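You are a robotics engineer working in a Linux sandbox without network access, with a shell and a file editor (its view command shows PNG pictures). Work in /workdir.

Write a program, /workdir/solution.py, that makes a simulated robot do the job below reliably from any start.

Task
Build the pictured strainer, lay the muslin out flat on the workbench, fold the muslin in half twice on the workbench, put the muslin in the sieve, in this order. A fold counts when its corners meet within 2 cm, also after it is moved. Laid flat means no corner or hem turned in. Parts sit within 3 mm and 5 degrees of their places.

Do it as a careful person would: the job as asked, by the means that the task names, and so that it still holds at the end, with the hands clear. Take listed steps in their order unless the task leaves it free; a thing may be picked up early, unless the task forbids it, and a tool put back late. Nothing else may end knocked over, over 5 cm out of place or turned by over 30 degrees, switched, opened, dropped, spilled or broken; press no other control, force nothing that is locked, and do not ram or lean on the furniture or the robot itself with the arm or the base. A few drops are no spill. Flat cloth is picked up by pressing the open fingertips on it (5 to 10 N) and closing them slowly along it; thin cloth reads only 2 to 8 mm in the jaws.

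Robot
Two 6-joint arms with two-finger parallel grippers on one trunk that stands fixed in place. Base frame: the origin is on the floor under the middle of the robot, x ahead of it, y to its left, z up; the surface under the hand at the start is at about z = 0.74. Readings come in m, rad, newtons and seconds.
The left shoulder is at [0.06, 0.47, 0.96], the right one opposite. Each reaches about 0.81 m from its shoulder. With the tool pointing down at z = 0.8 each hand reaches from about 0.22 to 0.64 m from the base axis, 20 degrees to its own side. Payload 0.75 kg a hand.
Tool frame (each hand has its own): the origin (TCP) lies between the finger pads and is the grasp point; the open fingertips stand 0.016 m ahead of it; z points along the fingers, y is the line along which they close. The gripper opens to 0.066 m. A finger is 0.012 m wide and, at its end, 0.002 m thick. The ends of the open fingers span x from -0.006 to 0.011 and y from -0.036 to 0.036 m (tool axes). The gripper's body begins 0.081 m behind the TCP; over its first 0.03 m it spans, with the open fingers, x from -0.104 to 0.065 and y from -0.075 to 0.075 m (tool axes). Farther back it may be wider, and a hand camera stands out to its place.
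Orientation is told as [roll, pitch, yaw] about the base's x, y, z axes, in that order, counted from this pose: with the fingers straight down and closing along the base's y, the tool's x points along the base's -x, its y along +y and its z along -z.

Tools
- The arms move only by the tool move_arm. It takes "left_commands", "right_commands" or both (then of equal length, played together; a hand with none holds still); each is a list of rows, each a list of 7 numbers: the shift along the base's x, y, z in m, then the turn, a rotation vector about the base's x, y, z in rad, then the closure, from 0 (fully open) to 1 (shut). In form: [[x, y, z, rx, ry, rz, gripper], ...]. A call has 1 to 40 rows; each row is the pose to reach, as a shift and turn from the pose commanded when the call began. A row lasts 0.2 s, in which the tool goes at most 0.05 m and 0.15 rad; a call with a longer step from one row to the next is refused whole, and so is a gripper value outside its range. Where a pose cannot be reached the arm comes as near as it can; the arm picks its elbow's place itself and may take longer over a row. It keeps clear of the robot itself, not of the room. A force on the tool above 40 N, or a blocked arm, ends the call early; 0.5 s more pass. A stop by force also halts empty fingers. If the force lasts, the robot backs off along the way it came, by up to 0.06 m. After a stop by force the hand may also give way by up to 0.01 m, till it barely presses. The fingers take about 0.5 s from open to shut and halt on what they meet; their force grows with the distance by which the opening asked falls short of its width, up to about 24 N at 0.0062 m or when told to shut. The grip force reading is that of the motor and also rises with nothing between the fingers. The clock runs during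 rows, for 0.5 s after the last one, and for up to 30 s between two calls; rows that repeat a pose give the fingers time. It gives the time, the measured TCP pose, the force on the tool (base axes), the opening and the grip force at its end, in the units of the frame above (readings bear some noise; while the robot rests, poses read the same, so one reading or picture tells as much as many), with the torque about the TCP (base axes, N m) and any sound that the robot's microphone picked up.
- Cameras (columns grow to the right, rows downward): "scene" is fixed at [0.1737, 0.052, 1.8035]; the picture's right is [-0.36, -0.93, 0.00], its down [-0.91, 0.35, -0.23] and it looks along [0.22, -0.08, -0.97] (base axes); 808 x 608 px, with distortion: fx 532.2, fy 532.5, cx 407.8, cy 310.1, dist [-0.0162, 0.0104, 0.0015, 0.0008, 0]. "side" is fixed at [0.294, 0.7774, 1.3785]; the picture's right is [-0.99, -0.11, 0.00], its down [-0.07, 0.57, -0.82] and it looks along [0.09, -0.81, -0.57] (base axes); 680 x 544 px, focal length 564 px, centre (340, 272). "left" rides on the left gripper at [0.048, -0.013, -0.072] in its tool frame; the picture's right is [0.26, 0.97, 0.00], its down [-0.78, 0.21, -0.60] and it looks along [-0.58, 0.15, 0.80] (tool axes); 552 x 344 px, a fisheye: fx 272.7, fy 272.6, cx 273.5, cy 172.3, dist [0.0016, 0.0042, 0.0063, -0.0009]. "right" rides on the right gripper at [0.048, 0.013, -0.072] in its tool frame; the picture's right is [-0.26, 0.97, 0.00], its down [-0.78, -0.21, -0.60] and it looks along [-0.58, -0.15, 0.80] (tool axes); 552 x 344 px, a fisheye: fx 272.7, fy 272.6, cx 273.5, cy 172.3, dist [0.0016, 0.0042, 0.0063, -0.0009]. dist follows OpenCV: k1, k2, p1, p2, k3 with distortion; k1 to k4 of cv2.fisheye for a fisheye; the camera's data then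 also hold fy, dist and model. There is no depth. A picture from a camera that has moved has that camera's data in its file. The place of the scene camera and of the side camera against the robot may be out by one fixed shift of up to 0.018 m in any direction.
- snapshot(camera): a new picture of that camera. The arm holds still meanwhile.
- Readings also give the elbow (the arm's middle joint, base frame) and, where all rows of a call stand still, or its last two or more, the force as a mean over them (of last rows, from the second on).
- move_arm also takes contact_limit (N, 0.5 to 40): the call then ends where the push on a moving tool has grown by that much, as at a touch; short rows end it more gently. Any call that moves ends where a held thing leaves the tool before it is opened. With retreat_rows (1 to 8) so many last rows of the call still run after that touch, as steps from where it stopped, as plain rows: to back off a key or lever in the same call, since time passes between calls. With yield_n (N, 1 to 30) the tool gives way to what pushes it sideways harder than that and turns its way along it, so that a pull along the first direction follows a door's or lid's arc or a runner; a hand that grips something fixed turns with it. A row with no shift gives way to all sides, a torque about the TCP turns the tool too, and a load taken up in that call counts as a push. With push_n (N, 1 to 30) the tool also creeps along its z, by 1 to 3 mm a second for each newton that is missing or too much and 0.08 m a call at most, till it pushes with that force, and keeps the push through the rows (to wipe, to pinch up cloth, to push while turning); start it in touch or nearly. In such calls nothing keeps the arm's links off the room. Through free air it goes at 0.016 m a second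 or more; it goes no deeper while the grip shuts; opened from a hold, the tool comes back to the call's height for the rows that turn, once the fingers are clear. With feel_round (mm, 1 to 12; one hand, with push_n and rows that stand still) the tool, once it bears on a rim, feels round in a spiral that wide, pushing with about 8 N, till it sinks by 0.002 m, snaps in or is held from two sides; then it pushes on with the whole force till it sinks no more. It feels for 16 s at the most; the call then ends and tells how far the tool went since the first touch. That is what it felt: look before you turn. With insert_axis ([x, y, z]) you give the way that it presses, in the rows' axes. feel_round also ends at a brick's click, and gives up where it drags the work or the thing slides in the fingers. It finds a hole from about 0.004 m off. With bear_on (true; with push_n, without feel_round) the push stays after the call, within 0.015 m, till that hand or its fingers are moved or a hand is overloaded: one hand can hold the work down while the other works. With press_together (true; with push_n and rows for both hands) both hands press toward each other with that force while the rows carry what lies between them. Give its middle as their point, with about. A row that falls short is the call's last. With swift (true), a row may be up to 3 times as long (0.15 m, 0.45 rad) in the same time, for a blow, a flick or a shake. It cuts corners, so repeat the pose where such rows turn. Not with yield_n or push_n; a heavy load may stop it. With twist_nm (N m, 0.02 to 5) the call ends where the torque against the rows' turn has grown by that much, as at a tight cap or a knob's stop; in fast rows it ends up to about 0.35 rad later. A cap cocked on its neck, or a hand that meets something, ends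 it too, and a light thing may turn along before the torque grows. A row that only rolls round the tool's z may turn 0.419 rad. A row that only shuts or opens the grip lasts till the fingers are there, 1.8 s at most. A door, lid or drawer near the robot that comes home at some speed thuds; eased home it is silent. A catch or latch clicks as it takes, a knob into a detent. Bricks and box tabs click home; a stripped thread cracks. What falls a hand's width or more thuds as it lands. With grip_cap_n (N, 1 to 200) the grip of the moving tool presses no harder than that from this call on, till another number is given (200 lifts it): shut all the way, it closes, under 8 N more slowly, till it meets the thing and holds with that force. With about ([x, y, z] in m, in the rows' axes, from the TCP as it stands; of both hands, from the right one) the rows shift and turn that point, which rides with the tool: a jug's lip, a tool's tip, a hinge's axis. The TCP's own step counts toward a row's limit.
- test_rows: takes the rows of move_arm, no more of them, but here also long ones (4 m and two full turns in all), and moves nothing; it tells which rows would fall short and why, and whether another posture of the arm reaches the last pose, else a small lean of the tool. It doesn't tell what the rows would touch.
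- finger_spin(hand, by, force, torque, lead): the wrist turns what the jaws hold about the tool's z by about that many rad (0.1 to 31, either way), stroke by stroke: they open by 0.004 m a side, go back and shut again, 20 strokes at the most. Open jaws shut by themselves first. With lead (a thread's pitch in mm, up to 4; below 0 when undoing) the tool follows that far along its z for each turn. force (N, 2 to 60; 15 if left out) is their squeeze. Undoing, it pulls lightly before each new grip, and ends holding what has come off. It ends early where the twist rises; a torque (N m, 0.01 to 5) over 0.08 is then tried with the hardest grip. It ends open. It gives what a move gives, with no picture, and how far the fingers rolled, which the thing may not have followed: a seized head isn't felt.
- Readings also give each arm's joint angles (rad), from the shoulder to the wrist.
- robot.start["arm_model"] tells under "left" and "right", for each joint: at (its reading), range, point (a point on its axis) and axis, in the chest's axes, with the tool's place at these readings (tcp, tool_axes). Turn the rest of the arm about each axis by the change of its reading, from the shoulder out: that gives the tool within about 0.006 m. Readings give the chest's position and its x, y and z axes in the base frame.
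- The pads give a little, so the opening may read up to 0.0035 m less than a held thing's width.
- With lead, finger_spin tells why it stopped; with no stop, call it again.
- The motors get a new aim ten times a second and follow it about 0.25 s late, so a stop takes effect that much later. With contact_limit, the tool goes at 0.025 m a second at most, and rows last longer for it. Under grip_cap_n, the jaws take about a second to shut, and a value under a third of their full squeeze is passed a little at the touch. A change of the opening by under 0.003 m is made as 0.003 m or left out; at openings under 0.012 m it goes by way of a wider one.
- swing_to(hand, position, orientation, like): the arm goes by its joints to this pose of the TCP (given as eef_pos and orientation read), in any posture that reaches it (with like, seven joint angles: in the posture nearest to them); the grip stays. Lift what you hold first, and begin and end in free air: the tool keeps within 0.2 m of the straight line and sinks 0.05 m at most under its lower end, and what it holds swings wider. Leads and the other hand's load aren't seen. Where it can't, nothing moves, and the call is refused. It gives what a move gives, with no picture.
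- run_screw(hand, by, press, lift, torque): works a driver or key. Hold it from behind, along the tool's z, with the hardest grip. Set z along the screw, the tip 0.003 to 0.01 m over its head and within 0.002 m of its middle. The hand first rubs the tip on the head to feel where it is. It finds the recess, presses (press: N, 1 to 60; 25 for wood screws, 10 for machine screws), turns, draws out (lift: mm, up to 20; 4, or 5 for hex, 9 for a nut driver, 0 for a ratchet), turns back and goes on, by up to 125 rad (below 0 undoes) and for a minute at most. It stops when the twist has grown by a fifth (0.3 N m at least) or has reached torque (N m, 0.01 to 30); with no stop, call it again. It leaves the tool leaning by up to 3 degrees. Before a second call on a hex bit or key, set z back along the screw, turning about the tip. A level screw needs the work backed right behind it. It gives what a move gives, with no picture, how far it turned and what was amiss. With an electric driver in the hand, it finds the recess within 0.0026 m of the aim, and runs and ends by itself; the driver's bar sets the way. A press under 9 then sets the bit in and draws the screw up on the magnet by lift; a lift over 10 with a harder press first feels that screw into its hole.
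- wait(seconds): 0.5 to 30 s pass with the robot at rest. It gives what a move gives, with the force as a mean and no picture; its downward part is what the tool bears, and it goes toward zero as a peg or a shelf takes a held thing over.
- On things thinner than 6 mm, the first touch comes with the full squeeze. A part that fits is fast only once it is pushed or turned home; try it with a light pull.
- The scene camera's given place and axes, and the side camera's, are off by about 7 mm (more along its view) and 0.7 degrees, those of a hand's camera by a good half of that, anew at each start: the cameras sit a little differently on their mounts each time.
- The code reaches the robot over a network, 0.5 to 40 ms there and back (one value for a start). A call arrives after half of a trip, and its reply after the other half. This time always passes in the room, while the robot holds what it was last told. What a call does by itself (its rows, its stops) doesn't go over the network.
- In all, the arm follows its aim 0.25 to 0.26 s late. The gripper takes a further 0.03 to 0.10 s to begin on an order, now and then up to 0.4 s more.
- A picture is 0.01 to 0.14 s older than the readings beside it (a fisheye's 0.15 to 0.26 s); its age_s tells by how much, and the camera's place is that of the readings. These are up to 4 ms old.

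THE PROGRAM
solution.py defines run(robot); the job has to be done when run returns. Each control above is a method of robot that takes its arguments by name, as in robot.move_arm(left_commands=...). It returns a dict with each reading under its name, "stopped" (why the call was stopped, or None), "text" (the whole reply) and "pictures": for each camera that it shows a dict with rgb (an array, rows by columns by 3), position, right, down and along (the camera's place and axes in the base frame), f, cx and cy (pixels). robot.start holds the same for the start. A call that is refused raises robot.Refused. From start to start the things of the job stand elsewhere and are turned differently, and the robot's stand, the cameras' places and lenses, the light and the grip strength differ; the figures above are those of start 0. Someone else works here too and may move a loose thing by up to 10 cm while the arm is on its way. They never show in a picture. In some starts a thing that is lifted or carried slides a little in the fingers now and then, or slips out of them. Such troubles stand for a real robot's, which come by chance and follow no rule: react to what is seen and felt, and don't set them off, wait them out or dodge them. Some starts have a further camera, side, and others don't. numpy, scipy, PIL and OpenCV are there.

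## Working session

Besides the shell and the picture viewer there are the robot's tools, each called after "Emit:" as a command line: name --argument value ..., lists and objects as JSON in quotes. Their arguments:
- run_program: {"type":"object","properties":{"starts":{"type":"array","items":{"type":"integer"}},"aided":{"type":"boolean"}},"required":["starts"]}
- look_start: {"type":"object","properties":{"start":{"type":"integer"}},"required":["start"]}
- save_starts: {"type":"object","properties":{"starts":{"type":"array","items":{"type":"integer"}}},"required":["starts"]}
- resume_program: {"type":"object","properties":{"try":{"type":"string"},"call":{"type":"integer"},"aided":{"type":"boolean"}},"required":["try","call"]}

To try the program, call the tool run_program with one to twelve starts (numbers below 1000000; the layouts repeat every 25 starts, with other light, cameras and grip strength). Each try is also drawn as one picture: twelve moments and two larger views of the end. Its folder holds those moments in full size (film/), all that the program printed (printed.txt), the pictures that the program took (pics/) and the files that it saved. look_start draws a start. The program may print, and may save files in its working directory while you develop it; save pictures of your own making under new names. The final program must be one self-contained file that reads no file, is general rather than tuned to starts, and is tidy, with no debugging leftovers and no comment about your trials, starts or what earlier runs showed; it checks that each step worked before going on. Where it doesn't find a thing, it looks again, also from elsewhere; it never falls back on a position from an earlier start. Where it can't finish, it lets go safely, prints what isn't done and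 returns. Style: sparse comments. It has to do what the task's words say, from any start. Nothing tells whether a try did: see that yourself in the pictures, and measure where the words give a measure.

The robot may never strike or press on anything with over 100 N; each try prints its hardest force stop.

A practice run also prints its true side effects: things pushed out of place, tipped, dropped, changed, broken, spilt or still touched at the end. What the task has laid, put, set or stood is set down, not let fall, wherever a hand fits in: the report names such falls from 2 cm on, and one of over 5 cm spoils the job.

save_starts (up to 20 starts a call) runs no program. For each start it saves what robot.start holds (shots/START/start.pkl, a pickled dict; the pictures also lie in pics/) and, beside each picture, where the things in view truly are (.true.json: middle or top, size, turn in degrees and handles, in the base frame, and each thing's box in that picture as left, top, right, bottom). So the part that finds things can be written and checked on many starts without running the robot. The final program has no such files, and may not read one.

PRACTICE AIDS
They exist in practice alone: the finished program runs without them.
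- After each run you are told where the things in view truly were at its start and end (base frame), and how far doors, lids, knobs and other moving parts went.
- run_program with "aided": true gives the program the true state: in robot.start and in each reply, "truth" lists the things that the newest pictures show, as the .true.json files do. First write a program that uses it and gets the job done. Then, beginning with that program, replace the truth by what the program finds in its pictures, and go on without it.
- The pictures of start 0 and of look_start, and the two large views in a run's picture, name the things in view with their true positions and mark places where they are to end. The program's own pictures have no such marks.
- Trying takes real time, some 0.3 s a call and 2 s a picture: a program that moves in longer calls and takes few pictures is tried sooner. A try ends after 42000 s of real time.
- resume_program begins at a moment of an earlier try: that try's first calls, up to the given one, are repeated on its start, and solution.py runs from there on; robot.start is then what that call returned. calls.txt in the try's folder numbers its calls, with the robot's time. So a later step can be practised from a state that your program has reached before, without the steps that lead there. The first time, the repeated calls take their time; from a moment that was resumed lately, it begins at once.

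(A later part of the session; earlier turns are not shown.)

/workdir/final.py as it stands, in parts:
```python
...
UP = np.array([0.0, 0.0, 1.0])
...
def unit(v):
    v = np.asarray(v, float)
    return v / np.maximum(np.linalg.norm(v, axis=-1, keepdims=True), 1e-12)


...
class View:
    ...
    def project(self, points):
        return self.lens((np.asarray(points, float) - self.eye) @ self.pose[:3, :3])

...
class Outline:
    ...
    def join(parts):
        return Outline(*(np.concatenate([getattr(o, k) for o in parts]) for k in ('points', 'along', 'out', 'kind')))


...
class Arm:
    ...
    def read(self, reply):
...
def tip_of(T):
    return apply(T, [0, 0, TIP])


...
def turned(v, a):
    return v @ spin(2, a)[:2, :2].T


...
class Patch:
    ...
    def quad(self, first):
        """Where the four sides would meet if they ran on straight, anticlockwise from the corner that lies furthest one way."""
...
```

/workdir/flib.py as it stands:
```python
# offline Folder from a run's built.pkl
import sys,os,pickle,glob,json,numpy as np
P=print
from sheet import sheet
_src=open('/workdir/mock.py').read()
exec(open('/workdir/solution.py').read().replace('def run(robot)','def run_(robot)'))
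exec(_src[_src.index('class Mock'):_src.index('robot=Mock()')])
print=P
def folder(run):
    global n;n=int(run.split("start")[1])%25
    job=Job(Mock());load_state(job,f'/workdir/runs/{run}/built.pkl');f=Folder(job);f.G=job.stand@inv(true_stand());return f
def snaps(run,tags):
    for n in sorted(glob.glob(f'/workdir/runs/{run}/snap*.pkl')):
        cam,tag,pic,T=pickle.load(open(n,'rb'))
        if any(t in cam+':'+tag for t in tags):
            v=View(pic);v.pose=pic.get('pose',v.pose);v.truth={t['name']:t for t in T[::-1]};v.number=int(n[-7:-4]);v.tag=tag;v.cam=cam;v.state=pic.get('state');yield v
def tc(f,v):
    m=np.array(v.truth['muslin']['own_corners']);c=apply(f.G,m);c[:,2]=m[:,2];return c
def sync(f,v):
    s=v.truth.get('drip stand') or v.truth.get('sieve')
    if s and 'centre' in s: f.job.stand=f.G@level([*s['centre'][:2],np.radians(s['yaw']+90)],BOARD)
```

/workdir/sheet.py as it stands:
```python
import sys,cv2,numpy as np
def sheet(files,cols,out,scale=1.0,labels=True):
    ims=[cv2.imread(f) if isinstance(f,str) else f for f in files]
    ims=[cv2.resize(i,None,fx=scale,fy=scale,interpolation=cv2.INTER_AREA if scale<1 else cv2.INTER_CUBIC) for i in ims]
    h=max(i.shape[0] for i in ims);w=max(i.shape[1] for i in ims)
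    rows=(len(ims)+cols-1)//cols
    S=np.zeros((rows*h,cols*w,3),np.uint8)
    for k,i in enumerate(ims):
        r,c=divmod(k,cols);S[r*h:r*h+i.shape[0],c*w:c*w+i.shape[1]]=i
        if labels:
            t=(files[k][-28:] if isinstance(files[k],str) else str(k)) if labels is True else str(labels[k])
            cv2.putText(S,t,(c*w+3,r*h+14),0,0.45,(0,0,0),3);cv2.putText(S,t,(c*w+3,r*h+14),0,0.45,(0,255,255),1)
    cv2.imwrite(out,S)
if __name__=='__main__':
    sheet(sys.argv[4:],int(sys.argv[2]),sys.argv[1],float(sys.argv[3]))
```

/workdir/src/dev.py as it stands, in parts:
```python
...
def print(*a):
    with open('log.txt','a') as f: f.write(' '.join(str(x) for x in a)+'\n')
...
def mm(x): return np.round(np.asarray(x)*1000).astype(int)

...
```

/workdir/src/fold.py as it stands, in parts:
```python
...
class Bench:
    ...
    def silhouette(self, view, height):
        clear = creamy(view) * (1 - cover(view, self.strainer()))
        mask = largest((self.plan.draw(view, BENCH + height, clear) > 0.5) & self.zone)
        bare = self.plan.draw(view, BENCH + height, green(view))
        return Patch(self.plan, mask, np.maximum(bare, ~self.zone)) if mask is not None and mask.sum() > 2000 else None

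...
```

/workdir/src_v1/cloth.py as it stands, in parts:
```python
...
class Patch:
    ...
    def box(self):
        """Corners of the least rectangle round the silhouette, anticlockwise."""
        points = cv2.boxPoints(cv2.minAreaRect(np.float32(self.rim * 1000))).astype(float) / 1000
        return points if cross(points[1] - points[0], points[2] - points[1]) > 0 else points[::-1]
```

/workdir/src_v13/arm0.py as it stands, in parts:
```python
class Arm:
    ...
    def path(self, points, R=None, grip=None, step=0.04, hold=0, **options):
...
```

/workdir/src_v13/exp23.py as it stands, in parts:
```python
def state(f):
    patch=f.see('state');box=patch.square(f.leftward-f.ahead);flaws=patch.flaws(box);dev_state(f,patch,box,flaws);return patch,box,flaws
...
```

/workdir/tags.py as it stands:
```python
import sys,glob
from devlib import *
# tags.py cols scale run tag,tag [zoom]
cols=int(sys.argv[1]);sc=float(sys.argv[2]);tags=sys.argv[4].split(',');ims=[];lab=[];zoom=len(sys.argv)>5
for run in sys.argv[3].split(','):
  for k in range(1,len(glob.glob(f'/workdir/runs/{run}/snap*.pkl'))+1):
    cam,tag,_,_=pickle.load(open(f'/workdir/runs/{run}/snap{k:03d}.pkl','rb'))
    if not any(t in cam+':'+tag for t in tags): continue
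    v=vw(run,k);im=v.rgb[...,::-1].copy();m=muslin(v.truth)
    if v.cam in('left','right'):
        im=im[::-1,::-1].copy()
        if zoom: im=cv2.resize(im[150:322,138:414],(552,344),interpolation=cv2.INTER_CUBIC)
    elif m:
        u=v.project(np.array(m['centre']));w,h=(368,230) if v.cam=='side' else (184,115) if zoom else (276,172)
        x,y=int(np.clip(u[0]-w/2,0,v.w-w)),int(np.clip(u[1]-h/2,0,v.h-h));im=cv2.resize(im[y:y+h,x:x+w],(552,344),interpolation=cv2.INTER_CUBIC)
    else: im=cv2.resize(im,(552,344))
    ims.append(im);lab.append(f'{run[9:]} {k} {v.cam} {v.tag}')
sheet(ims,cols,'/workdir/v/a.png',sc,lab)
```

View /workdir/v/a.png

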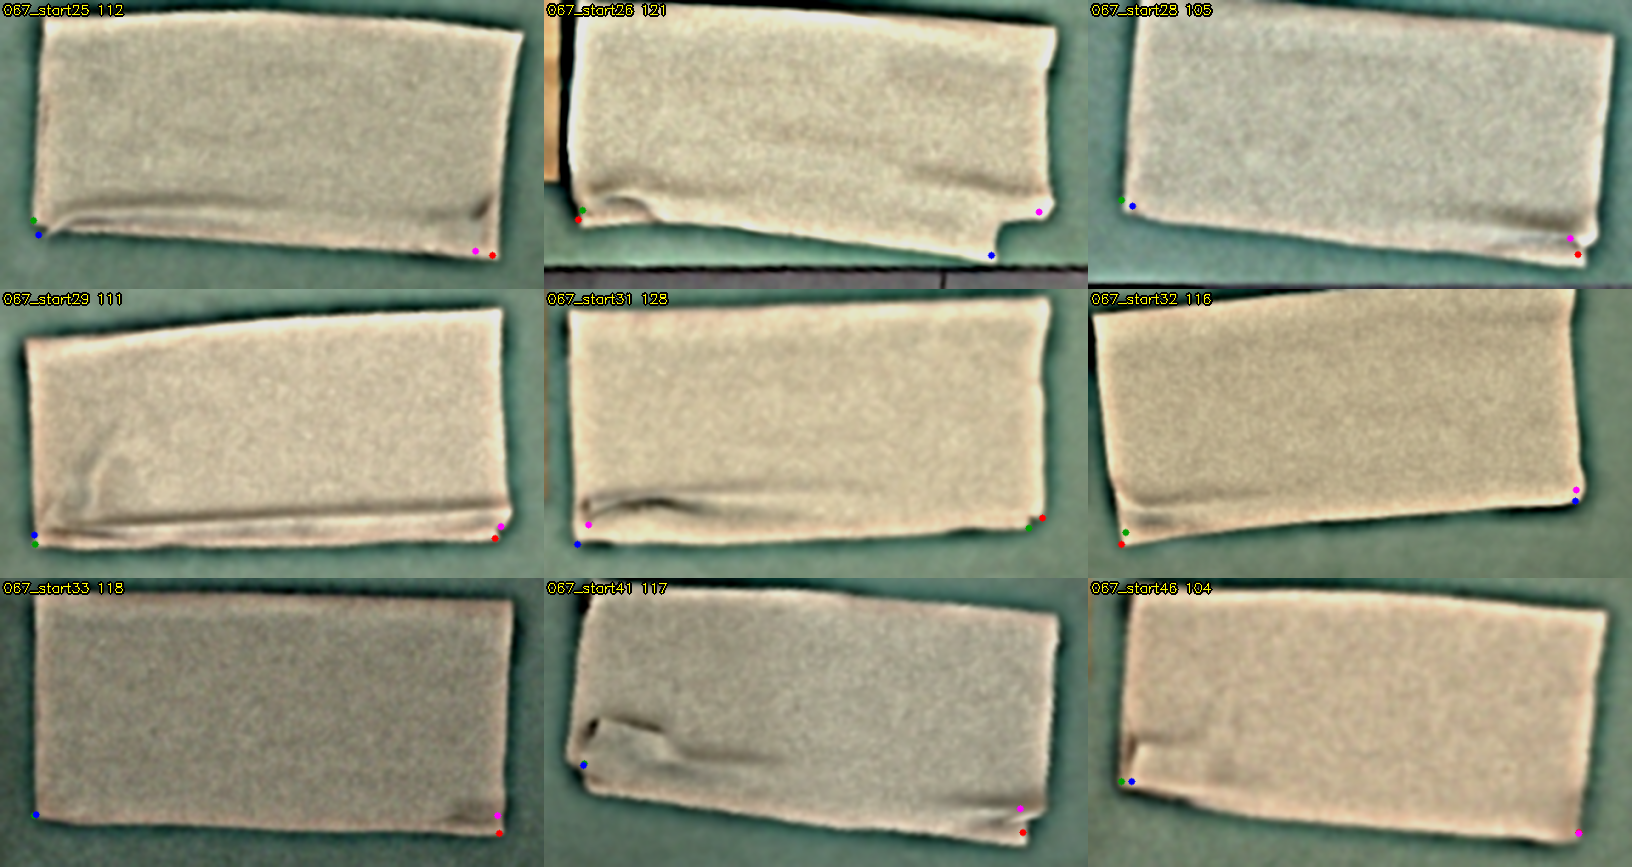

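```bash
cd /workdir && for s in 25 26 28 29 31 32 33 41 46; do echo -n "$s: "; awk '/half/{s=""} {s=s $0 ";"} /RAW1/{print s; exit}' runs/067_start$s/log.txt | tr -s ' ' | sed 's/\[ /[/g'; done; sed -n 1,150p src/arm.py
```

```text
25:  half [4 0] lead [-2 13] w -17 off [5 5 8 -3] # 104; land False; land [-4 -3]; land [3 -2]; land [-11 -3]; held l [-6 15 -13] [2 15 4] r [-27 -7 -10] [-3 -6 -6];RAW1 359 L [-9 -2] R [2 12] z [1 11 6 1] # 111;
26:  half [2 1] lead [-1 -8] w 10 off [3 5 -1 4] # 113; land False; land [1 1]; land False; land [-1 0]; held l [-18 25 -19] [-16 18 1] r [-18 -6 -9] [-1 -10 12];RAW1 431 L [7 0] R [-25 28] z [1 16 3 3] # 120;
28:  half [13 0] lead [4 -2] w -13 off [11 8 11 3] # 97; land False; land [0 -6]; land [4 -4]; land [-2 -3]; held l [2 9 -12] [9 5 9] r [-26 -4 -10] [4 1 14];RAW1 340 L [-1 -6] R [12 8] z [1 14 14 1] # 104;
29:  half [2 0] lead [15 11] w -6 off [3 4 1 -3] # 103; land [-2 3]; land [-1 -1]; land [0 0]; land [-1 -2]; held l [-14 11 -4] [2 13 4] r [-20 -12 -10] [2 -16 1];RAW1 324 L [5 1] R [7 -2] z [1 4 3 1] # 110;
31:  half [3 2] lead [8 2] w -1 off [-4 7 -8 1] # 120; land False; land [-2 -1]; land [-5 4]; land [-1 0]; held l [-9 15 -12] [-26 14 -10] r [-22 -1 -11] [0 -11 10];RAW1 486 L [11 -6] R [5 -7] z [3 5 3 1] # 127;
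32:  half [0 2] lead [16 22] w -1 off [3 0 9 -2] # 108; land [-2 3]; land [0 4]; land [-5 5]; land [3 3]; held l [-26 10 -7] [-8 4 -7] r [-15 -10 -11] [6 -9 8];RAW1 430 L [7 -2] R [-8 4] z [1 2 13 1] # 115;
33:  half [0 0] lead [-2 3] w -6 off [3 1 4 -2] # 110; land [0 2]; land [-1 -1]; land [0 0]; land [-2 -2]; held l [-10 9 -13] [3 8 7] r [-26 -9 -11] [7 -8 15];RAW1 367 L [0 -2] R [10 3] z [1 8 12 1] # 117;
41:  half [35 0] lead [10 4] w 3 off [21 -12 7 -3] # 109; land [13 -14]; land [0 -3]; land [1 -1]; land [-2 -2]; held l [-5 10 -3] [4 16 6] r [-28 -11 -10] [2 -6 7];RAW1 370 L [-1 2] R [14 7] z [8 11 10 1] # 116;
46:  half [7 0] lead [10 5] w 8 off [13 -2 4 -5] # 96; land [9 -8]; land [-1 -2]; land [0 0]; land [-1 -1]; held l [-7 18 -10] [1 6 0] r [-25 -14 -10] [9 -19 27];RAW1 318 L [0 -6] R [0 10] z [2 2 20 1] # 103;


HAND = 0.2
UPPER, FORE, KINK = np.hypot(0.06, 0.3), 0.3, np.arctan2(0.06, 0.3)
LOW = np.array([-2.9, -1.7, 0.45, -2.9, -1.7, -2.9])
HIGH = np.array([2.9, 1.19, 2.95, 2.9, 2.1, 2.9])
STICTION = np.array([3.0, 18.0, 7.0, 1.0, 4.0, 3.5]) * 1e-3
STIFFNESS = np.array([60.0, 150.0, 330.0, 30.0, 60.0, 30.0])
PAD = np.array([0.0025, 0.0, 0.0])


def spin(axis, a):
    c, s = np.cos(a), np.sin(a)
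    return np.array([[c, 0, s], [0, 1, 0], [-s, 0, c]] if axis == 1 else [[c, -s, 0], [s, c, 0], [0, 0, 1]])


def between(A, B, t):
    return frame(rot(t * rotvec(B[:3, :3] @ A[:3, :3].T)) @ A[:3, :3], A[:3, 3] + t * (B[:3, 3] - A[:3, 3]))


def apart(A, B):
    return norm(B[:3, 3] - A[:3, 3]), norm(rotvec(B[:3, :3] @ A[:3, :3].T))


def shifted(T, d):
    return frame(T[:3, :3], T[:3, 3] + d)


class Arm:
    """One arm's kinematics and state. Poses are those of the pads' middle, with the joints' errors taken out."""

    def __init__(self, name, start):
        self.name, self.side = name, 1 if name == 'left' else -1
        self.shoulder = np.array(start['arm_model'][name]['point'][1]) + start['chest position']
        self.errors = np.zeros(6)
        self.read(start)
        self.aim, self.synced = self.told, False
        self.bias, self.stiction, self.drag = np.array([0, 0.005, 0.002, 0, 0.001, 0]), STICTION.copy(), np.zeros(6)
        self.grip = float(np.clip(1 - self.width / GAPE, 0, 1))
        self.mount = self.nominal = inv(self.pose) @ View(start['pictures'][name]).pose

    def read(self, reply):
        n, s = self.name, -self.side
        self.told = told = frame(Rotation.from_euler('xyz', reply[n + '_orientation']).as_matrix() @ DOWN, reply[n + '_eef_pos'])
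        joints = np.array(reply[n + '_joint angles'])[[0, 1, 3, 4, 5, 6]] * [s, 1, 1, s, 1, s]
        self.q = self.ik(shifted(told, told[:3, :3] @ PAD), joints)
        if np.abs(self.q - joints).max() > 0.02:
            self.q = joints
        self.force = np.array(reply[n + '_force'])
        self.width = reply[n + '_width']

    def chain(self, q):
        """Shoulder, elbow and wrist points, and the tool's pose."""
        R = spin(2, q[0]) @ spin(1, q[1])
        elbow = self.shoulder + R @ [0.06, 0.0, 0.3]
        R = R @ spin(1, q[2])
        wrist = elbow + FORE * R[:, 2]
        R = R @ spin(2, q[3]) @ spin(1, q[4]) @ spin(2, q[5])
        return np.array([self.shoulder, elbow, wrist]), frame(R, wrist + R @ (PAD + [0, 0, HAND]))

    def fk(self, q):
        return self.chain(q)[1]

    def ik(self, T, near=None):
        near, most = (np.zeros(6), 2.3) if near is None else (near, np.pi / 2)
        w = apply(T, -PAD - [0, 0, HAND]) - self.shoulder
        bend = np.arccos(np.clip((w @ w - UPPER ** 2 - FORE ** 2) / (2 * UPPER * FORE), -1, 1))
        lift = np.arctan2(np.hypot(w[0], w[1]), w[2]) - np.arctan2(FORE * np.sin(bend), UPPER + FORE * np.cos(bend))
        M = (spin(2, heading(w)) @ spin(1, lift + bend)).T @ T[:3, :3]
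        pitch, roll = np.arccos(np.clip(M[2, 2], -1, 1)), np.arctan2(M[1, 2], M[0, 2])
        if abs(wrap(roll - near[3])) > most:
            pitch, roll = -pitch, roll + np.pi
        roll = near[3] + wrap(roll - near[3])
        twist = heading(((spin(2, roll) @ spin(1, pitch)).T @ M)[:, 0])
        return np.array([heading(w), lift - KINK, bend + KINK, roll, pitch, near[5] + wrap(twist - near[5])])

    def reaches(self, T, margin=0.0):
        q = self.ik(T) - self.errors
        return bool(np.all(q > LOW + margin) and np.all(q < HIGH - margin) and (q[4] > 0.3 or abs(np.sin(q[3]) * np.sin(q[4])) < 0.04))

    def awkward(self, R, p):
        """A cost for each of many poses: infinite out of range, and growing as the wrist straightens out of the arm's plane."""
        w = p - R @ (PAD + [0, 0, HAND]) - self.shoulder
        bend = np.arccos(np.clip((norm(w) ** 2 - UPPER ** 2 - FORE ** 2) / (2 * UPPER * FORE), -1, 1))
        lift = np.arctan2(norm(w[:, :2]), w[:, 2]) - np.arctan2(FORE * np.sin(bend), UPPER + FORE * np.cos(bend))
        out = at(unit(w[:, :2]), 0.0)
        forearm = np.sin(lift + bend)[:, None] * out + np.cos(lift + bend)[:, None] * UP
        across = np.cross(UP, out)
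        aside, under, along = (np.sum(R[:, :, 2] * axis, -1) for axis in (across, np.cross(across, forearm), forearm))
        pitch, roll = np.arccos(np.clip(along, -1, 1)), np.abs(np.arctan2(aside, under))
        fine = (lift - KINK - self.errors[1] < HIGH[1]) & (pitch < HIGH[4] - 0.1) & (((pitch > 0.38) & (roll < 1.9)) | (np.abs(aside) < 0.012))
        return np.where(fine, np.maximum(0.6 - pitch, 0) + 0.3 * np.maximum(roll - 0.8, 0), np.inf)

    @property
    def pose(self):
        return self.fk(self.q + self.errors)

    @property
    def p(self):
        return self.pose[:3, 3]

    @property
    def tip(self):
        return apply(self.pose, [0, 0, TIP])

    def sag(self, q):
        """How far the command must lead the joints against gravity."""
        joints, T = self.chain(q)
        out = np.hypot(*(np.vstack([joints, T[:3, 3]]) - self.shoulder)[:, :2].T)
        hand = 0.65 * out[2] + 0.35 * out[3]
        return -np.array([0, 0.032 * out[1] + 0.013 * out[2] + 0.04 * hand, 0.006 * out[2] + 0.018 * hand - 0.024 * out[1], 0, 0, 0])

    def strain(self, q, force):
        """How far the command must lead the joints for the hand to push with a force."""
        torque = np.array([(self.fk(q + d) - self.fk(q))[:3, 3] @ force for d in np.eye(6) * 1e-6]) / 1e-6
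        return torque / STIFFNESS

    def guess_aim(self, stuck, beyond=0.0):
        """After a stop or a row that fell short, the commanded pose can only be guessed from the joints."""
        C = self.fk(self.q + self.sag(self.q) + self.bias + stuck * self.stiction * self.drag)
        self.aim, self.synced = shifted(C, beyond * unit(C[:3, 3] - self.shoulder) - C[:3, :3] @ PAD), False

    def commands(self, poses, forces=None):
        """What to command so that the hand passes through these poses; also the joints' last goals and directions."""
        q, drag, out = self.q, np.zeros(6), []
        lead = self.ik(shifted(self.aim, self.aim[:3, :3] @ PAD), q) - q - self.sag(q) - self.bias
        lead = np.clip(lead, -self.stiction, self.stiction)
        for k, T in enumerate(poses):
            goal = self.ik(T, q + self.errors) - self.errors
            ahead = goal if forces is None else self.ik(shifted(T, 0.002 * unit(forces[k] - 1e-6 * UP)), q + self.errors) - self.errors
            drag, q = np.where(np.abs(ahead - q) > 0.001, np.sign(ahead - q), drag), np.where(np.abs(goal - q) > 0.001, goal, q)
            c = q + self.sag(q) + self.bias + np.where(drag == 0, lead, self.stiction * drag)
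            C = self.fk(c if forces is None else c + self.strain(q, forces[k]))
            out.append(shifted(C, -C[:3, :3] @ PAD))
        return out, q, drag

    def row(self, T, grip):
        return np.r_[(T - self.aim)[:3, 3], rotvec(T[:3, :3] @ self.aim[:3, :3].T), grip].tolist()

    def learn(self, start, goal, drag, gain):
        """Updates the friction model from where the joints came to rest in free air."""
        miss = gain * np.clip(goal - self.q, -0.6 * STICTION - 0.002, 0.6 * STICTION + 0.002) * (drag != 0)
        turned = (drag * self.drag < 0) * np.where(np.abs(goal - start) < 0.06, 0.5, 0.3)
        self.stiction = np.clip(self.stiction + turned * drag * miss, 0.4 * STICTION, 1.7 * STICTION)
        self.bias = np.clip(self.bias + (1 - turned) * miss, -0.01 - STICTION, 0.01 + STICTION)

    def bearing(self, p):
        return heading(np.asarray(p)[:2] - self.shoulder[:2])

    def hold(self, tip, yaw=None, lean=0.0, most=1.3):
```

```bash
cd /workdir && cat > t3.py <<'EOF'
from flib import *
import sys
os.chdir('/tmp')
runs=[os.path.basename(r) for n in sys.argv[1:] for r in sorted(glob.glob(f'/workdir/runs/{n}_start*')) if os.path.exists(r+'/built.pkl')]
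for run in runs:
    f=folder(run)
    V=list(snaps(run,['right:held','raw1','right:land','half']))
    ks=[i for i,v in enumerate(V) if v.tag=='raw1']
    if not ks: continue
    V=V[:ks[0]+1];V=V[max(i for i,v in enumerate(V) if v.tag=='half'):];B=f.bench[:3,:3]
    c0=tc(f,V[0]);o=np.argsort(c0[:,2])[:2];o=o[np.argsort(-c0[o,1])]
    out=[]
    for a,k in zip(('left','right'),o):
        out+=[a[0],'bot']+[mm((tc(f,v)[k]-c0[k])@B)[0] for v in V[1:]]+['hand']+[mm((tip_of(v.state[a]['pose'])-c0[k])@B)[[0,2]] for v in V[:-1]]+['|']
    P(run[:4]+run[9:],' '.join(' '.join(str(x).split()) for x in out))
EOF
python3 t3.py 066 067; python3 tags.py 4 0.7 067_start25,067_start28,067_start33,067_start29 right:held,scene:raw1 z >/dev/null; python3 - <<'EOF'
import sys;sys.argv=['x']
from flib import *
ims=[];lab=[]
for s in (25,28,33,29):
    V=list(snaps(f'067_start{s}',['right:land','right:held','raw1']));k=[i for i,v in enumerate(V) if v.tag=='raw1'][0]
    for v in V[k-3:k]: ims.append(v.rgb[::-1,::-1,::-1].copy());lab.append(f'{s} {v.number}')
sheet(ims,3,'/workdir/v/a.png',.85,lab)
EOF
```

```text
066_25 l bot 0 0 0 0 0 hand [114 113] [66 53] [37 21] [24 14] [24 14] | r bot 0 0 -1 -1 -1 hand [137 115] [57 45] [30 21] [18 12] [18 12] |
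066_28 l bot -1 -3 -4 -4 -4 hand [112 121] [40 44] [16 15] [4 5] [4 5] | r bot 3 3 3 3 3 hand [143 129] [39 47] [20 22] [ 9 10] [ 9 10] |
066_30 l bot 1 1 1 1 1 hand [121 138] [44 55] [15 15] [5 9] [5 9] | r bot -2 -2 -4 -4 -4 hand [126 130] [48 48] [20 20] [10 10] [10 10] |
066_31 l bot 0 1 3 3 2 hand [180 129] [80 57] [52 23] [42 25] [42 25] | r bot -1 -10 -17 -17 -17 hand [158 125] [57 48] [20 20] [ 9 11] [ 9 11] |
066_35 l bot 0 0 -5 -5 -4 hand [125 134] [54 51] [24 24] [12 2] [12 2] | r bot 0 0 0 0 0 hand [129 124] [57 47] [24 21] [12 10] [12 10] |
066_38 l bot -1 -6 -18 -18 -17 hand [116 137] [41 39] [15 13] [0 8] [0 8] | r bot 0 1 3 3 3 hand [142 122] [49 47] [26 22] [12 9] [12 9] |
066_41 l bot 0 -2 -3 -3 -2 hand [136 129] [31 49] [ 4 23] [-8 10] [-8 10] | r bot 0 0 0 0 1 hand [161 119] [57 46] [29 20] [18 10] [18 10] |
066_43 l bot 0 0 -6 -6 -8 hand [107 123] [41 44] [12 11] [-1 1] [-1 1] | r bot 0 0 0 0 0 hand [126 123] [51 47] [25 21] [13 11] [13 11] |
066_46 l bot 0 0 0 0 0 hand [114 120] [51 45] [24 18] [11 7] [11 7] | r bot 0 0 0 0 0 hand [128 123] [56 48] [28 21] [15 11] [15 11] |
067_25 l bot 2 4 6 3 hand [136 126] [50 50] [28 27] [15 13] | r bot -2 -13 -33 -33 hand [123 99] [51 45] [23 21] [-1 10] |
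067_26 l bot -3 -4 -8 -9 hand [127 126] [40 55] [21 27] [ 7 19] | r bot 0 0 1 3 hand [136 142] [50 45] [30 20] [14 9] |
067_28 l bot 5 5 9 6 hand [121 129] [46 52] [21 24] [12 12] | r bot -6 -9 -21 -21 hand [131 133] [46 45] [26 21] [ 9 10] |
067_29 l bot -1 -1 -4 -14 hand [118 139] [49 52] [26 25] [10 4] | r bot 0 0 -5 -5 hand [125 130] [53 46] [30 22] [15 10] |
067_31 l bot -4 -5 -12 -13 hand [124 127] [54 47] [31 23] [12 11] | r bot 2 2 3 3 hand [133 141] [55 47] [31 21] [19 11] |
067_32 l bot -3 -9 -24 -26 hand [118 119] [51 48] [28 27] [6 7] | r bot 2 4 -4 -2 hand [115 116] [53 34] [30 6] [18 -3] |
067_33 l bot -1 0 2 2 hand [137 145] [51 50] [29 25] [14 13] | r bot 0 -3 -13 -13 hand [130 136] [51 45] [30 20] [16 11] |
067_41 l bot 2 2 5 2 hand [102 144] [27 38] [20 10] [10 3] | r bot -3 -5 -18 -18 hand [121 135] [47 46] [26 22] [10 10] |
067_46 l bot 0 0 2 2 hand [113 112] [34 47] [23 17] [ 9 10] | r bot 0 -2 -14 -14 hand [128 114] [48 46] [28 20] [11 10] |
```

View /workdir/v/a.png

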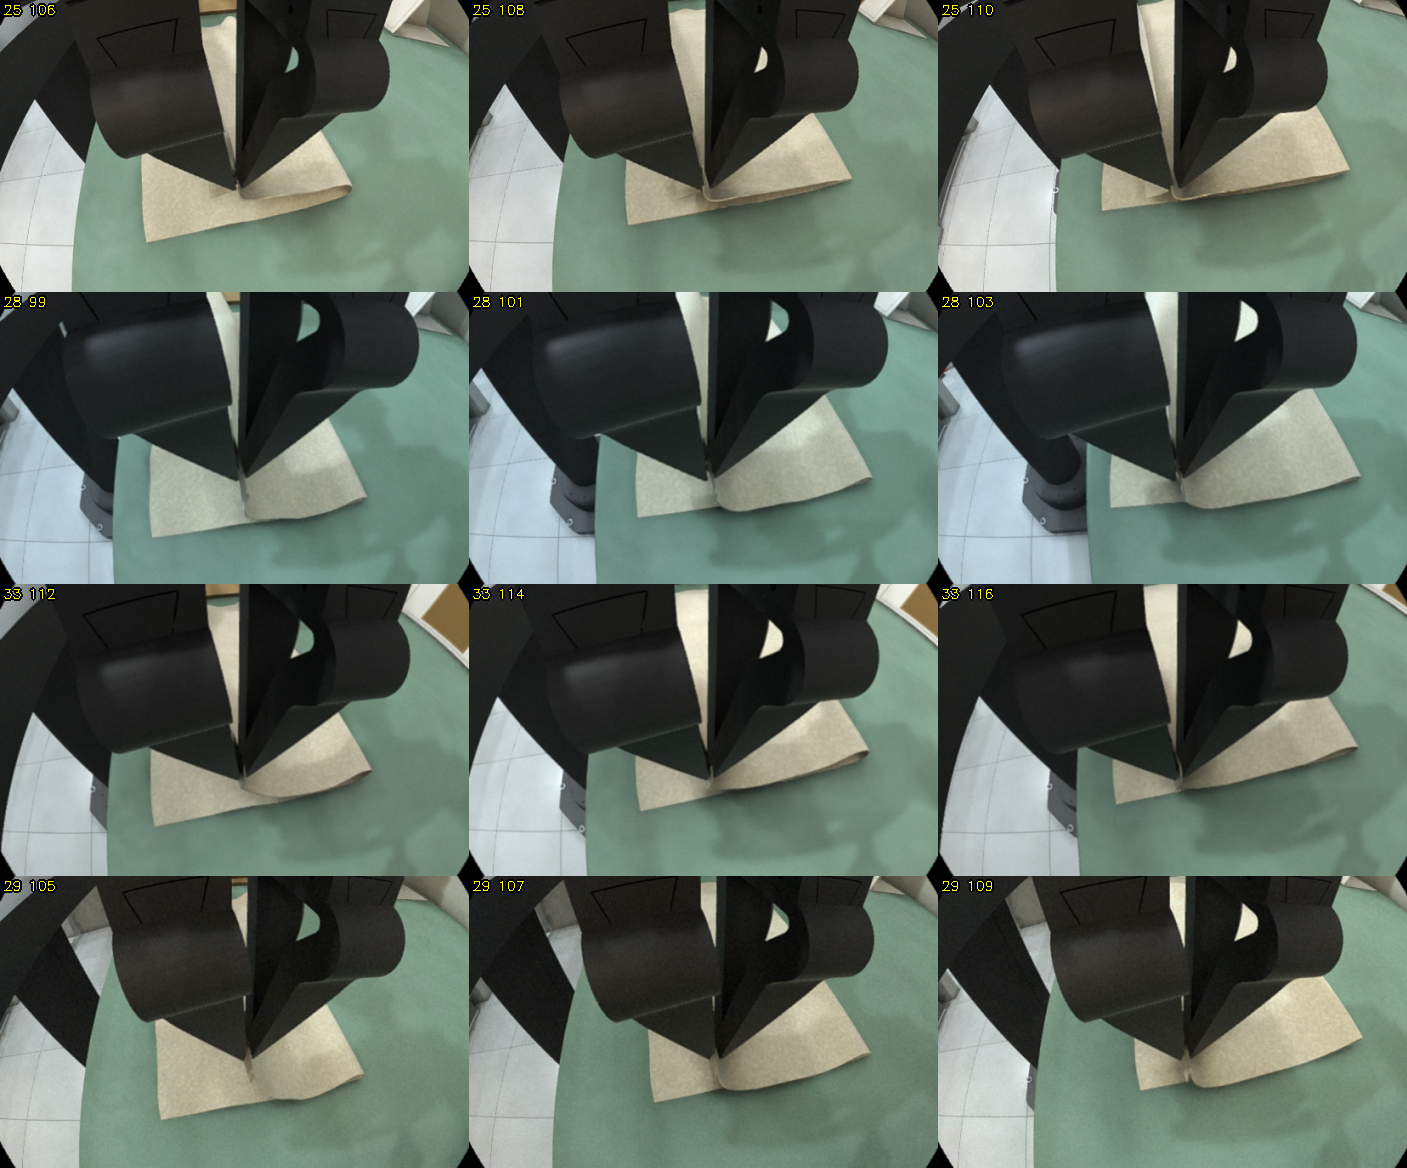

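```bash
cd /workdir && cat > t3.py <<'EOF'
from flib import *
import sys
os.chdir('/tmp')
runs=[os.path.basename(r) for n in sys.argv[1:] for r in sorted(glob.glob(f'/workdir/runs/{n}_start*')) if os.path.exists(r+'/built.pkl')]
for run in runs:
    f=folder(run)
    V=list(snaps(run,['right:held','raw1','right:land','half','folded','right:pinched']))
    ks=[i for i,v in enumerate(V) if v.tag=='raw1']
    if not ks: continue
    fo=V[ks[0]+1];V=V[:ks[0]+1];pin=[v for v in V if v.tag=='pinched'][-1];V=V[max(i for i,v in enumerate(V) if v.tag=='half'):];B=f.bench[:3,:3]
    sync(f,fo);pa=f.silhouette(fo,.005);box=pa.quad(f.leftward-f.ahead);n=turned(unit(box[2]-box[3]),-np.pi/2)
    c0=tc(f,V[0]);oo=np.argsort(c0[:,2]);o=oo[:2][np.argsort(-c0[oo[:2],1])];t=oo[2:][np.argsort(-c0[oo[2:],1])];c=tc(f,fo)
    out=[]
    for a,k,j in zip(('left','right'),o,t):
        h=tip_of(V[0].state[a]['pose'])
        out+=[a[0],'hand',mm((h-c0[k])@B),'tip-h',mm((c0[j]-h)@B),'slide',mm((tc(f,V[-2])[k]-c0[k])@B)[0],'bot',mm((c[k,:2]-box[3])@n),'top',mm((c[j,:2]-box[3])@n),'|']
    P(run[:4]+run[9:],' '.join(' '.join(str(x).split()) for x in out))
EOF
python3 t3.py 066 067;python3 - <<'EOF'
import sys;sys.argv=['x']
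from flib import *
ims=[];lab=[]
for s in (25,26,28,31,32,33):
    V=list(snaps(f'067_start{s}',['left:land','half','raw1']));k=[i for i,v in enumerate(V) if v.tag=='raw1'][0]
    v=V[k-3];u=v.project(np.array(v.truth['muslin']['centre']));x,y=int(u[0]-138),int(u[1]-86)
    ims.append(cv2.resize(v.rgb[y:y+172,x:x+276,::-1],(552,344),interpolation=cv2.INTER_CUBIC));lab.append(f'{s} {v.number}')
    v=V[k-2];ims.append(v.rgb[::-1,::-1,::-1].copy());lab.append(f'{s} {v.number}')
sheet(ims,4,'/workdir/v/a.png',.75,lab)
EOF
```

```text
066_25 l hand [114 -41 113] tip-h [-5 21 5] slide 0 bot 126 top 109 | r hand [137 9 115] tip-h [ 3 -15 -1] slide -1 bot 134 top 127 |
066_28 l hand [112 -29 121] tip-h [ 7 6 -3] slide -4 bot 133 top 114 | r hand [143 -18 129] tip-h [ 5 -11 11] slide 3 bot 120 top 129 |
066_30 l hand [121 -11 138] tip-h [ 1 11 8] slide 1 bot 129 top 130 | r hand [126 14 130] tip-h [ 0 -6 9] slide -4 bot 130 top 133 |
066_31 l hand [180 11 129] tip-h [-3 10 -3] slide 3 bot 150 top 116 | r hand [158 42 125] tip-h [-1 -7 -2] slide -17 bot 138 top 124 |
066_35 l hand [125 -20 134] tip-h [ 2 1 -2] slide -5 bot 126 top 119 | r hand [129 8 124] tip-h [ 2 -11 12] slide 0 bot 130 top 137 |
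066_38 l hand [116 -38 137] tip-h [-1 -5 5] slide -18 bot 131 top 132 | r hand [142 0 122] tip-h [ 3 -16 11] slide 3 bot 129 top 136 |
066_41 l hand [136 -41 129] tip-h [ 4 9 10] slide -3 bot 116 top 140 | r hand [161 -7 119] tip-h [ 5 -8 14] slide 0 bot 114 top 119 |
066_43 l hand [107 -20 123] tip-h [ 1 12 2] slide -6 bot 129 top 129 | r hand [126 7 123] tip-h [ 6 -15 -1] slide 0 bot 126 top 124 |
066_46 l hand [114 -20 120] tip-h [-1 12 -3] slide 0 bot 123 top 128 | r hand [128 8 123] tip-h [ 0 -13 -1] slide 0 bot 125 top 121 |
067_25 l hand [136 -1 126] tip-h [-4 15 4] slide 6 bot 128 top 137 | r hand [123 25 99] tip-h [-7 -2 -7] slide -33 bot 137 top 135 |
067_26 l hand [127 -33 126] tip-h [-12 13 -8] slide -8 bot 133 top 126 | r hand [136 5 142] tip-h [ 2 -13 10] slide 1 bot 112 top 139 |
067_28 l hand [121 -1 129] tip-h [3 5 8] slide 9 bot 128 top 128 | r hand [131 20 133] tip-h [ 0 -3 13] slide -21 bot 132 top 121 |
067_29 l hand [118 -18 139] tip-h [-2 14 1] slide -4 bot 122 top 117 | r hand [125 23 130] tip-h [ 0 -16 -1] slide -5 bot 138 top 131 |
067_31 l hand [124 -12 127] tip-h [ -4 11 -15] slide -12 bot 136 top 126 | r hand [133 3 141] tip-h [ 5 -13 9] slide 3 bot 136 top 130 |
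067_32 l hand [118 -21 119] tip-h [ -3 2 -14] slide -24 bot 138 top 131 | r hand [115 8 116] tip-h [-1 -8 7] slide -4 bot 129 top 137 |
067_33 l hand [137 -10 145] tip-h [-1 10 5] slide 2 bot 134 top 134 | r hand [130 17 136] tip-h [ 2 -8 14] slide -13 bot 138 top 128 |
067_41 l hand [102 -4 144] tip-h [ 2 16 3] slide 5 bot 111 top 112 | r hand [121 21 135] tip-h [ 3 -7 5] slide -18 bot 132 top 118 |
067_46 l hand [113 -18 112] tip-h [0 7 0] slide 2 bot 119 top 119 | r hand [128 18 114] tip-h [ 8 -21 25] slide -14 bot 135 top 135 |
```

View /workdir/v/a.png

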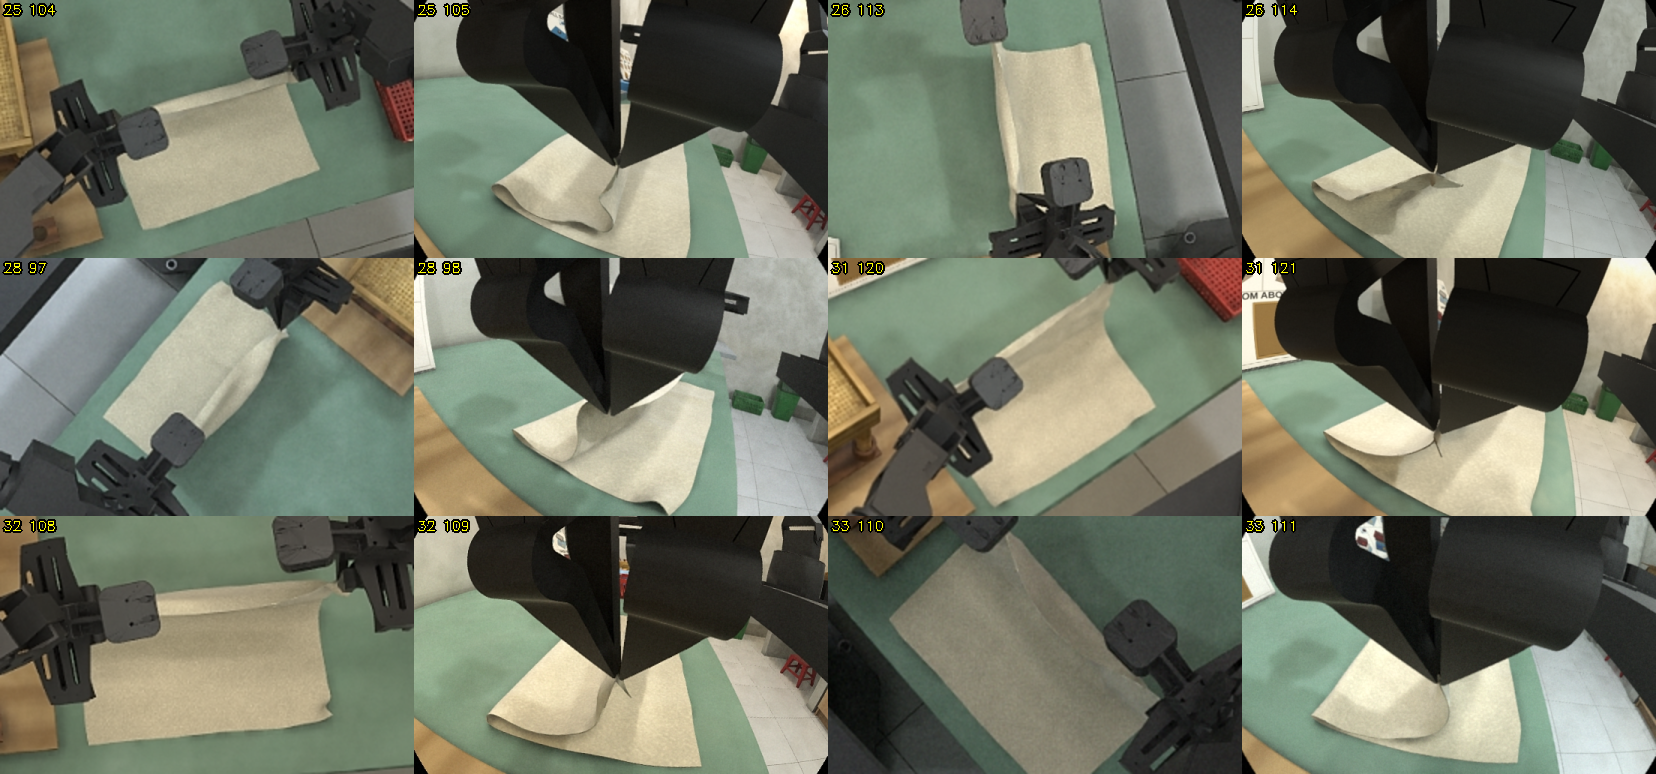

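```bash
cd /workdir && cat > t4.py <<'EOF'
import re,sys,glob,numpy as np
for n in sys.argv[1:]:
  for r in sorted(glob.glob(f'/workdir/runs/{n}_start*')):
    t=open(r+'/log.txt').read();out=[]
    for k in 'RAW1 HELD2 RAW2 FOLD2 UP END'.split():
        m=re.findall('^'+k+' .*',t,re.M)
        if not m: continue
        a=[np.array(x.split(),int) for x in re.findall(r'\[([^]]*)\]',m[-1])]
        out+=[k[0]+k[-1]]+([a[1]*[1,-1]] if k=='RAW1' else [a[2],a[3]]+([a[4][2:]] if k in('HELD2','RAW2') else []))
    w=re.findall(r'pinch B\d r\S+',t)
    if out: print(r[-11:-8],r[-2:],w and w[-1][6:],' '.join(' '.join(str(x).replace('[ ','[').split()).replace('[ ','[') for x in out))
EOF
python3 t4.py 063 066 067; python3 zt.py 4 0.85 $(for s in 25 28 29 31 32 33 41 46; do echo 067_start$s:packet,fold2; done) ; W=.2 H=.18 python3 zt.py 4 0.85 $(for s in 25 28 29 31 32 33 41 46; do echo 067_start$s:packet,fold2; done)
```

```text
063 25 B0 r2.7 R1 [30 -23] H2 [12 -37] [13 -60] [35 14] R2 [5 -2] [-2 3] [11 26] F2 [6 -1] [-8 6] UP [41 -31] [41 -15] ED [6 130] [-7 144]
063 26 B0 r5.3 R1 [3 -13] H2 [26 -50] [26 -56] [34 27] R2 [11 2] [12 3] [22 27] F2 [14 3] [10 5]
063 34 B0 r1.9 R1 [15 -7] H2 [39 -47] [23 -76] [34 9] R2 [29 -23] [10 -63] [33 8] F2 [14 21] [2 16]
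063 37 B0 r4.3 R1 [-1 -9] H2 [10 -22] [45 -50] [42 39] R2 [4 4] [8 -3] [11 26] F2 [0 6] [-3 0] UP [-3 15] [-5 8] ED [-3 11] [-6 4]
066 25 B0 r3.0 R1 [7 -8] H2 [6 -56] [13 -67] [41 12] R2 [1 -6] [2 -7] [33 37] F2 [-5 -1] [-3 -1] UP [-3 7] [1 6] ED [-23 3] [-23 2]
066 28 B0 r2.0 R1 [-8 -8] H2 [41 -15] [5 -48] [17 41] R2 [20 13] [6 -24] [17 19] F2 [13 17] [7 -23] UP [9 22] [18 -51] ED [6 20] [43 -80]
066 30 B0 r8.6 R1 [-3 -6] H2 [5 -34] [12 -50] [52 44] R2 [-6 13] [1 13] [14 12] F2 [-4 13] [-1 13] UP [5 4] [6 4] ED [-22 18] [-24 17]
066 31 B0 r2.1 R1 [14 -17] H2 [36 -9] [24 -65] [43 14] R2 [20 14] [12 17] [9 9] F2 [19 14] [14 18] UP [12 22] [10 23] ED [16 17] [9 16]
066 35 B0 r5.0 R1 [-7 -4] H2 [-8 -42] [9 -65] [42 20] R2 [-3 -5] [4 -6] [28 29] F2 [-8 2] [-2 -1] UP [0 2] [5 4] ED [-10 2] [-5 -1]
066 38 B0 r1.9 R1 [-7 -13] H2 [9 1] [19 -63] [21 10] R2 [-6 7] [10 8] [5 23] F2 [-6 11] [6 10]
066 41 [] R1 [-4 -18]
066 43 B0 r2.9 R1 [2 -8] H2 [8 -52] [10 -57] [37 9] R2 [3 5] [7 0] [21 27] F2 [-2 9] [-1 3] UP [0 10] [2 4] ED [-3 9] [-6 0]
066 46 B0 r2.1 R1 [4 -2] H2 [10 -48] [11 -59] [39 38] R2 [9 15] [6 -7] [22 17] F2 [5 18] [5 -2] UP [5 16] [5 9] ED [0 18] [9 6]
067 25 B0 r2.2 R1 [2 -12] H2 [-1 -21] [34 -87] [34 41] R2 [-6 -2] [-3 1] [7 8] F2 [-6 1] [-2 6] UP [1 2] [4 8] ED [-4 1] [-2 4]
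067 26 B0 r2.2 R1 [-25 -28] H2 [4 -22] [46 -55] [36 21] R2 [5 -9] [44 -9] [18 22] F2 [3 -7] [40 -4] UP [4 -3] [34 3] ED [4 -7] [43 -11]
067 28 B0 r2.0 R1 [12 -8] H2 [15 -63] [13 -73] [38 35] R2 [9 3] [0 -13] [9 16] F2 [9 9] [-5 -10] UP [4 11] [1 -6] ED [15 8] [-2 -14]
067 29 B0 r2.0 R1 [7 2] H2 [18 -64] [28 -88] [42 9] R2 [3 4] [2 -9] [25 24] F2 [-2 8] [-4 -6] UP [3 7] [2 -6] ED [3 4] [0 -10]
067 31 B0 r1.9 R1 [5 7] H2 [17 -50] [31 -65] [38 6] R2 [10 7] [31 -66] [20 7] F2 [10 12] [23 -52] UP [9 18] [46 -97] ED [21 11] [105 -128]
067 32 B0 r5.2 R1 [-8 -4] H2 [10 -44] [29 -60] [39 34] R2 [4 -1] [15 0] [14 20] F2 [4 2] [11 -1] UP [5 9] [9 10] ED [4 3] [10 3]
067 33 B0 r2.2 R1 [10 -3] H2 [18 -51] [23 -78] [41 24] R2 [16 5] [15 -82] [8 13] F2 [16 6] [10 -78] UP [15 11] [14 -91] ED [24 5] [132 -174]
067 41 B0 r9.3 R1 [14 -7] H2 [8 -21] [-7 -23] [29 27] R2 [7 -12] [-8 -17] [14 14] F2 [4 -11] [-9 -23] UP [-2 -5] [-12 -21] ED [7 -12] [-5 -29]
067 46 B0 r2.1 R1 [0 -10] H2 [11 -4] [-10 -22] [29 26] R2 [-6 5] [-12 -14] [10 18] F2 [-5 7] [-13 -9] UP [3 5] [-6 -14] ED [-3 3] [-11 -17]
```

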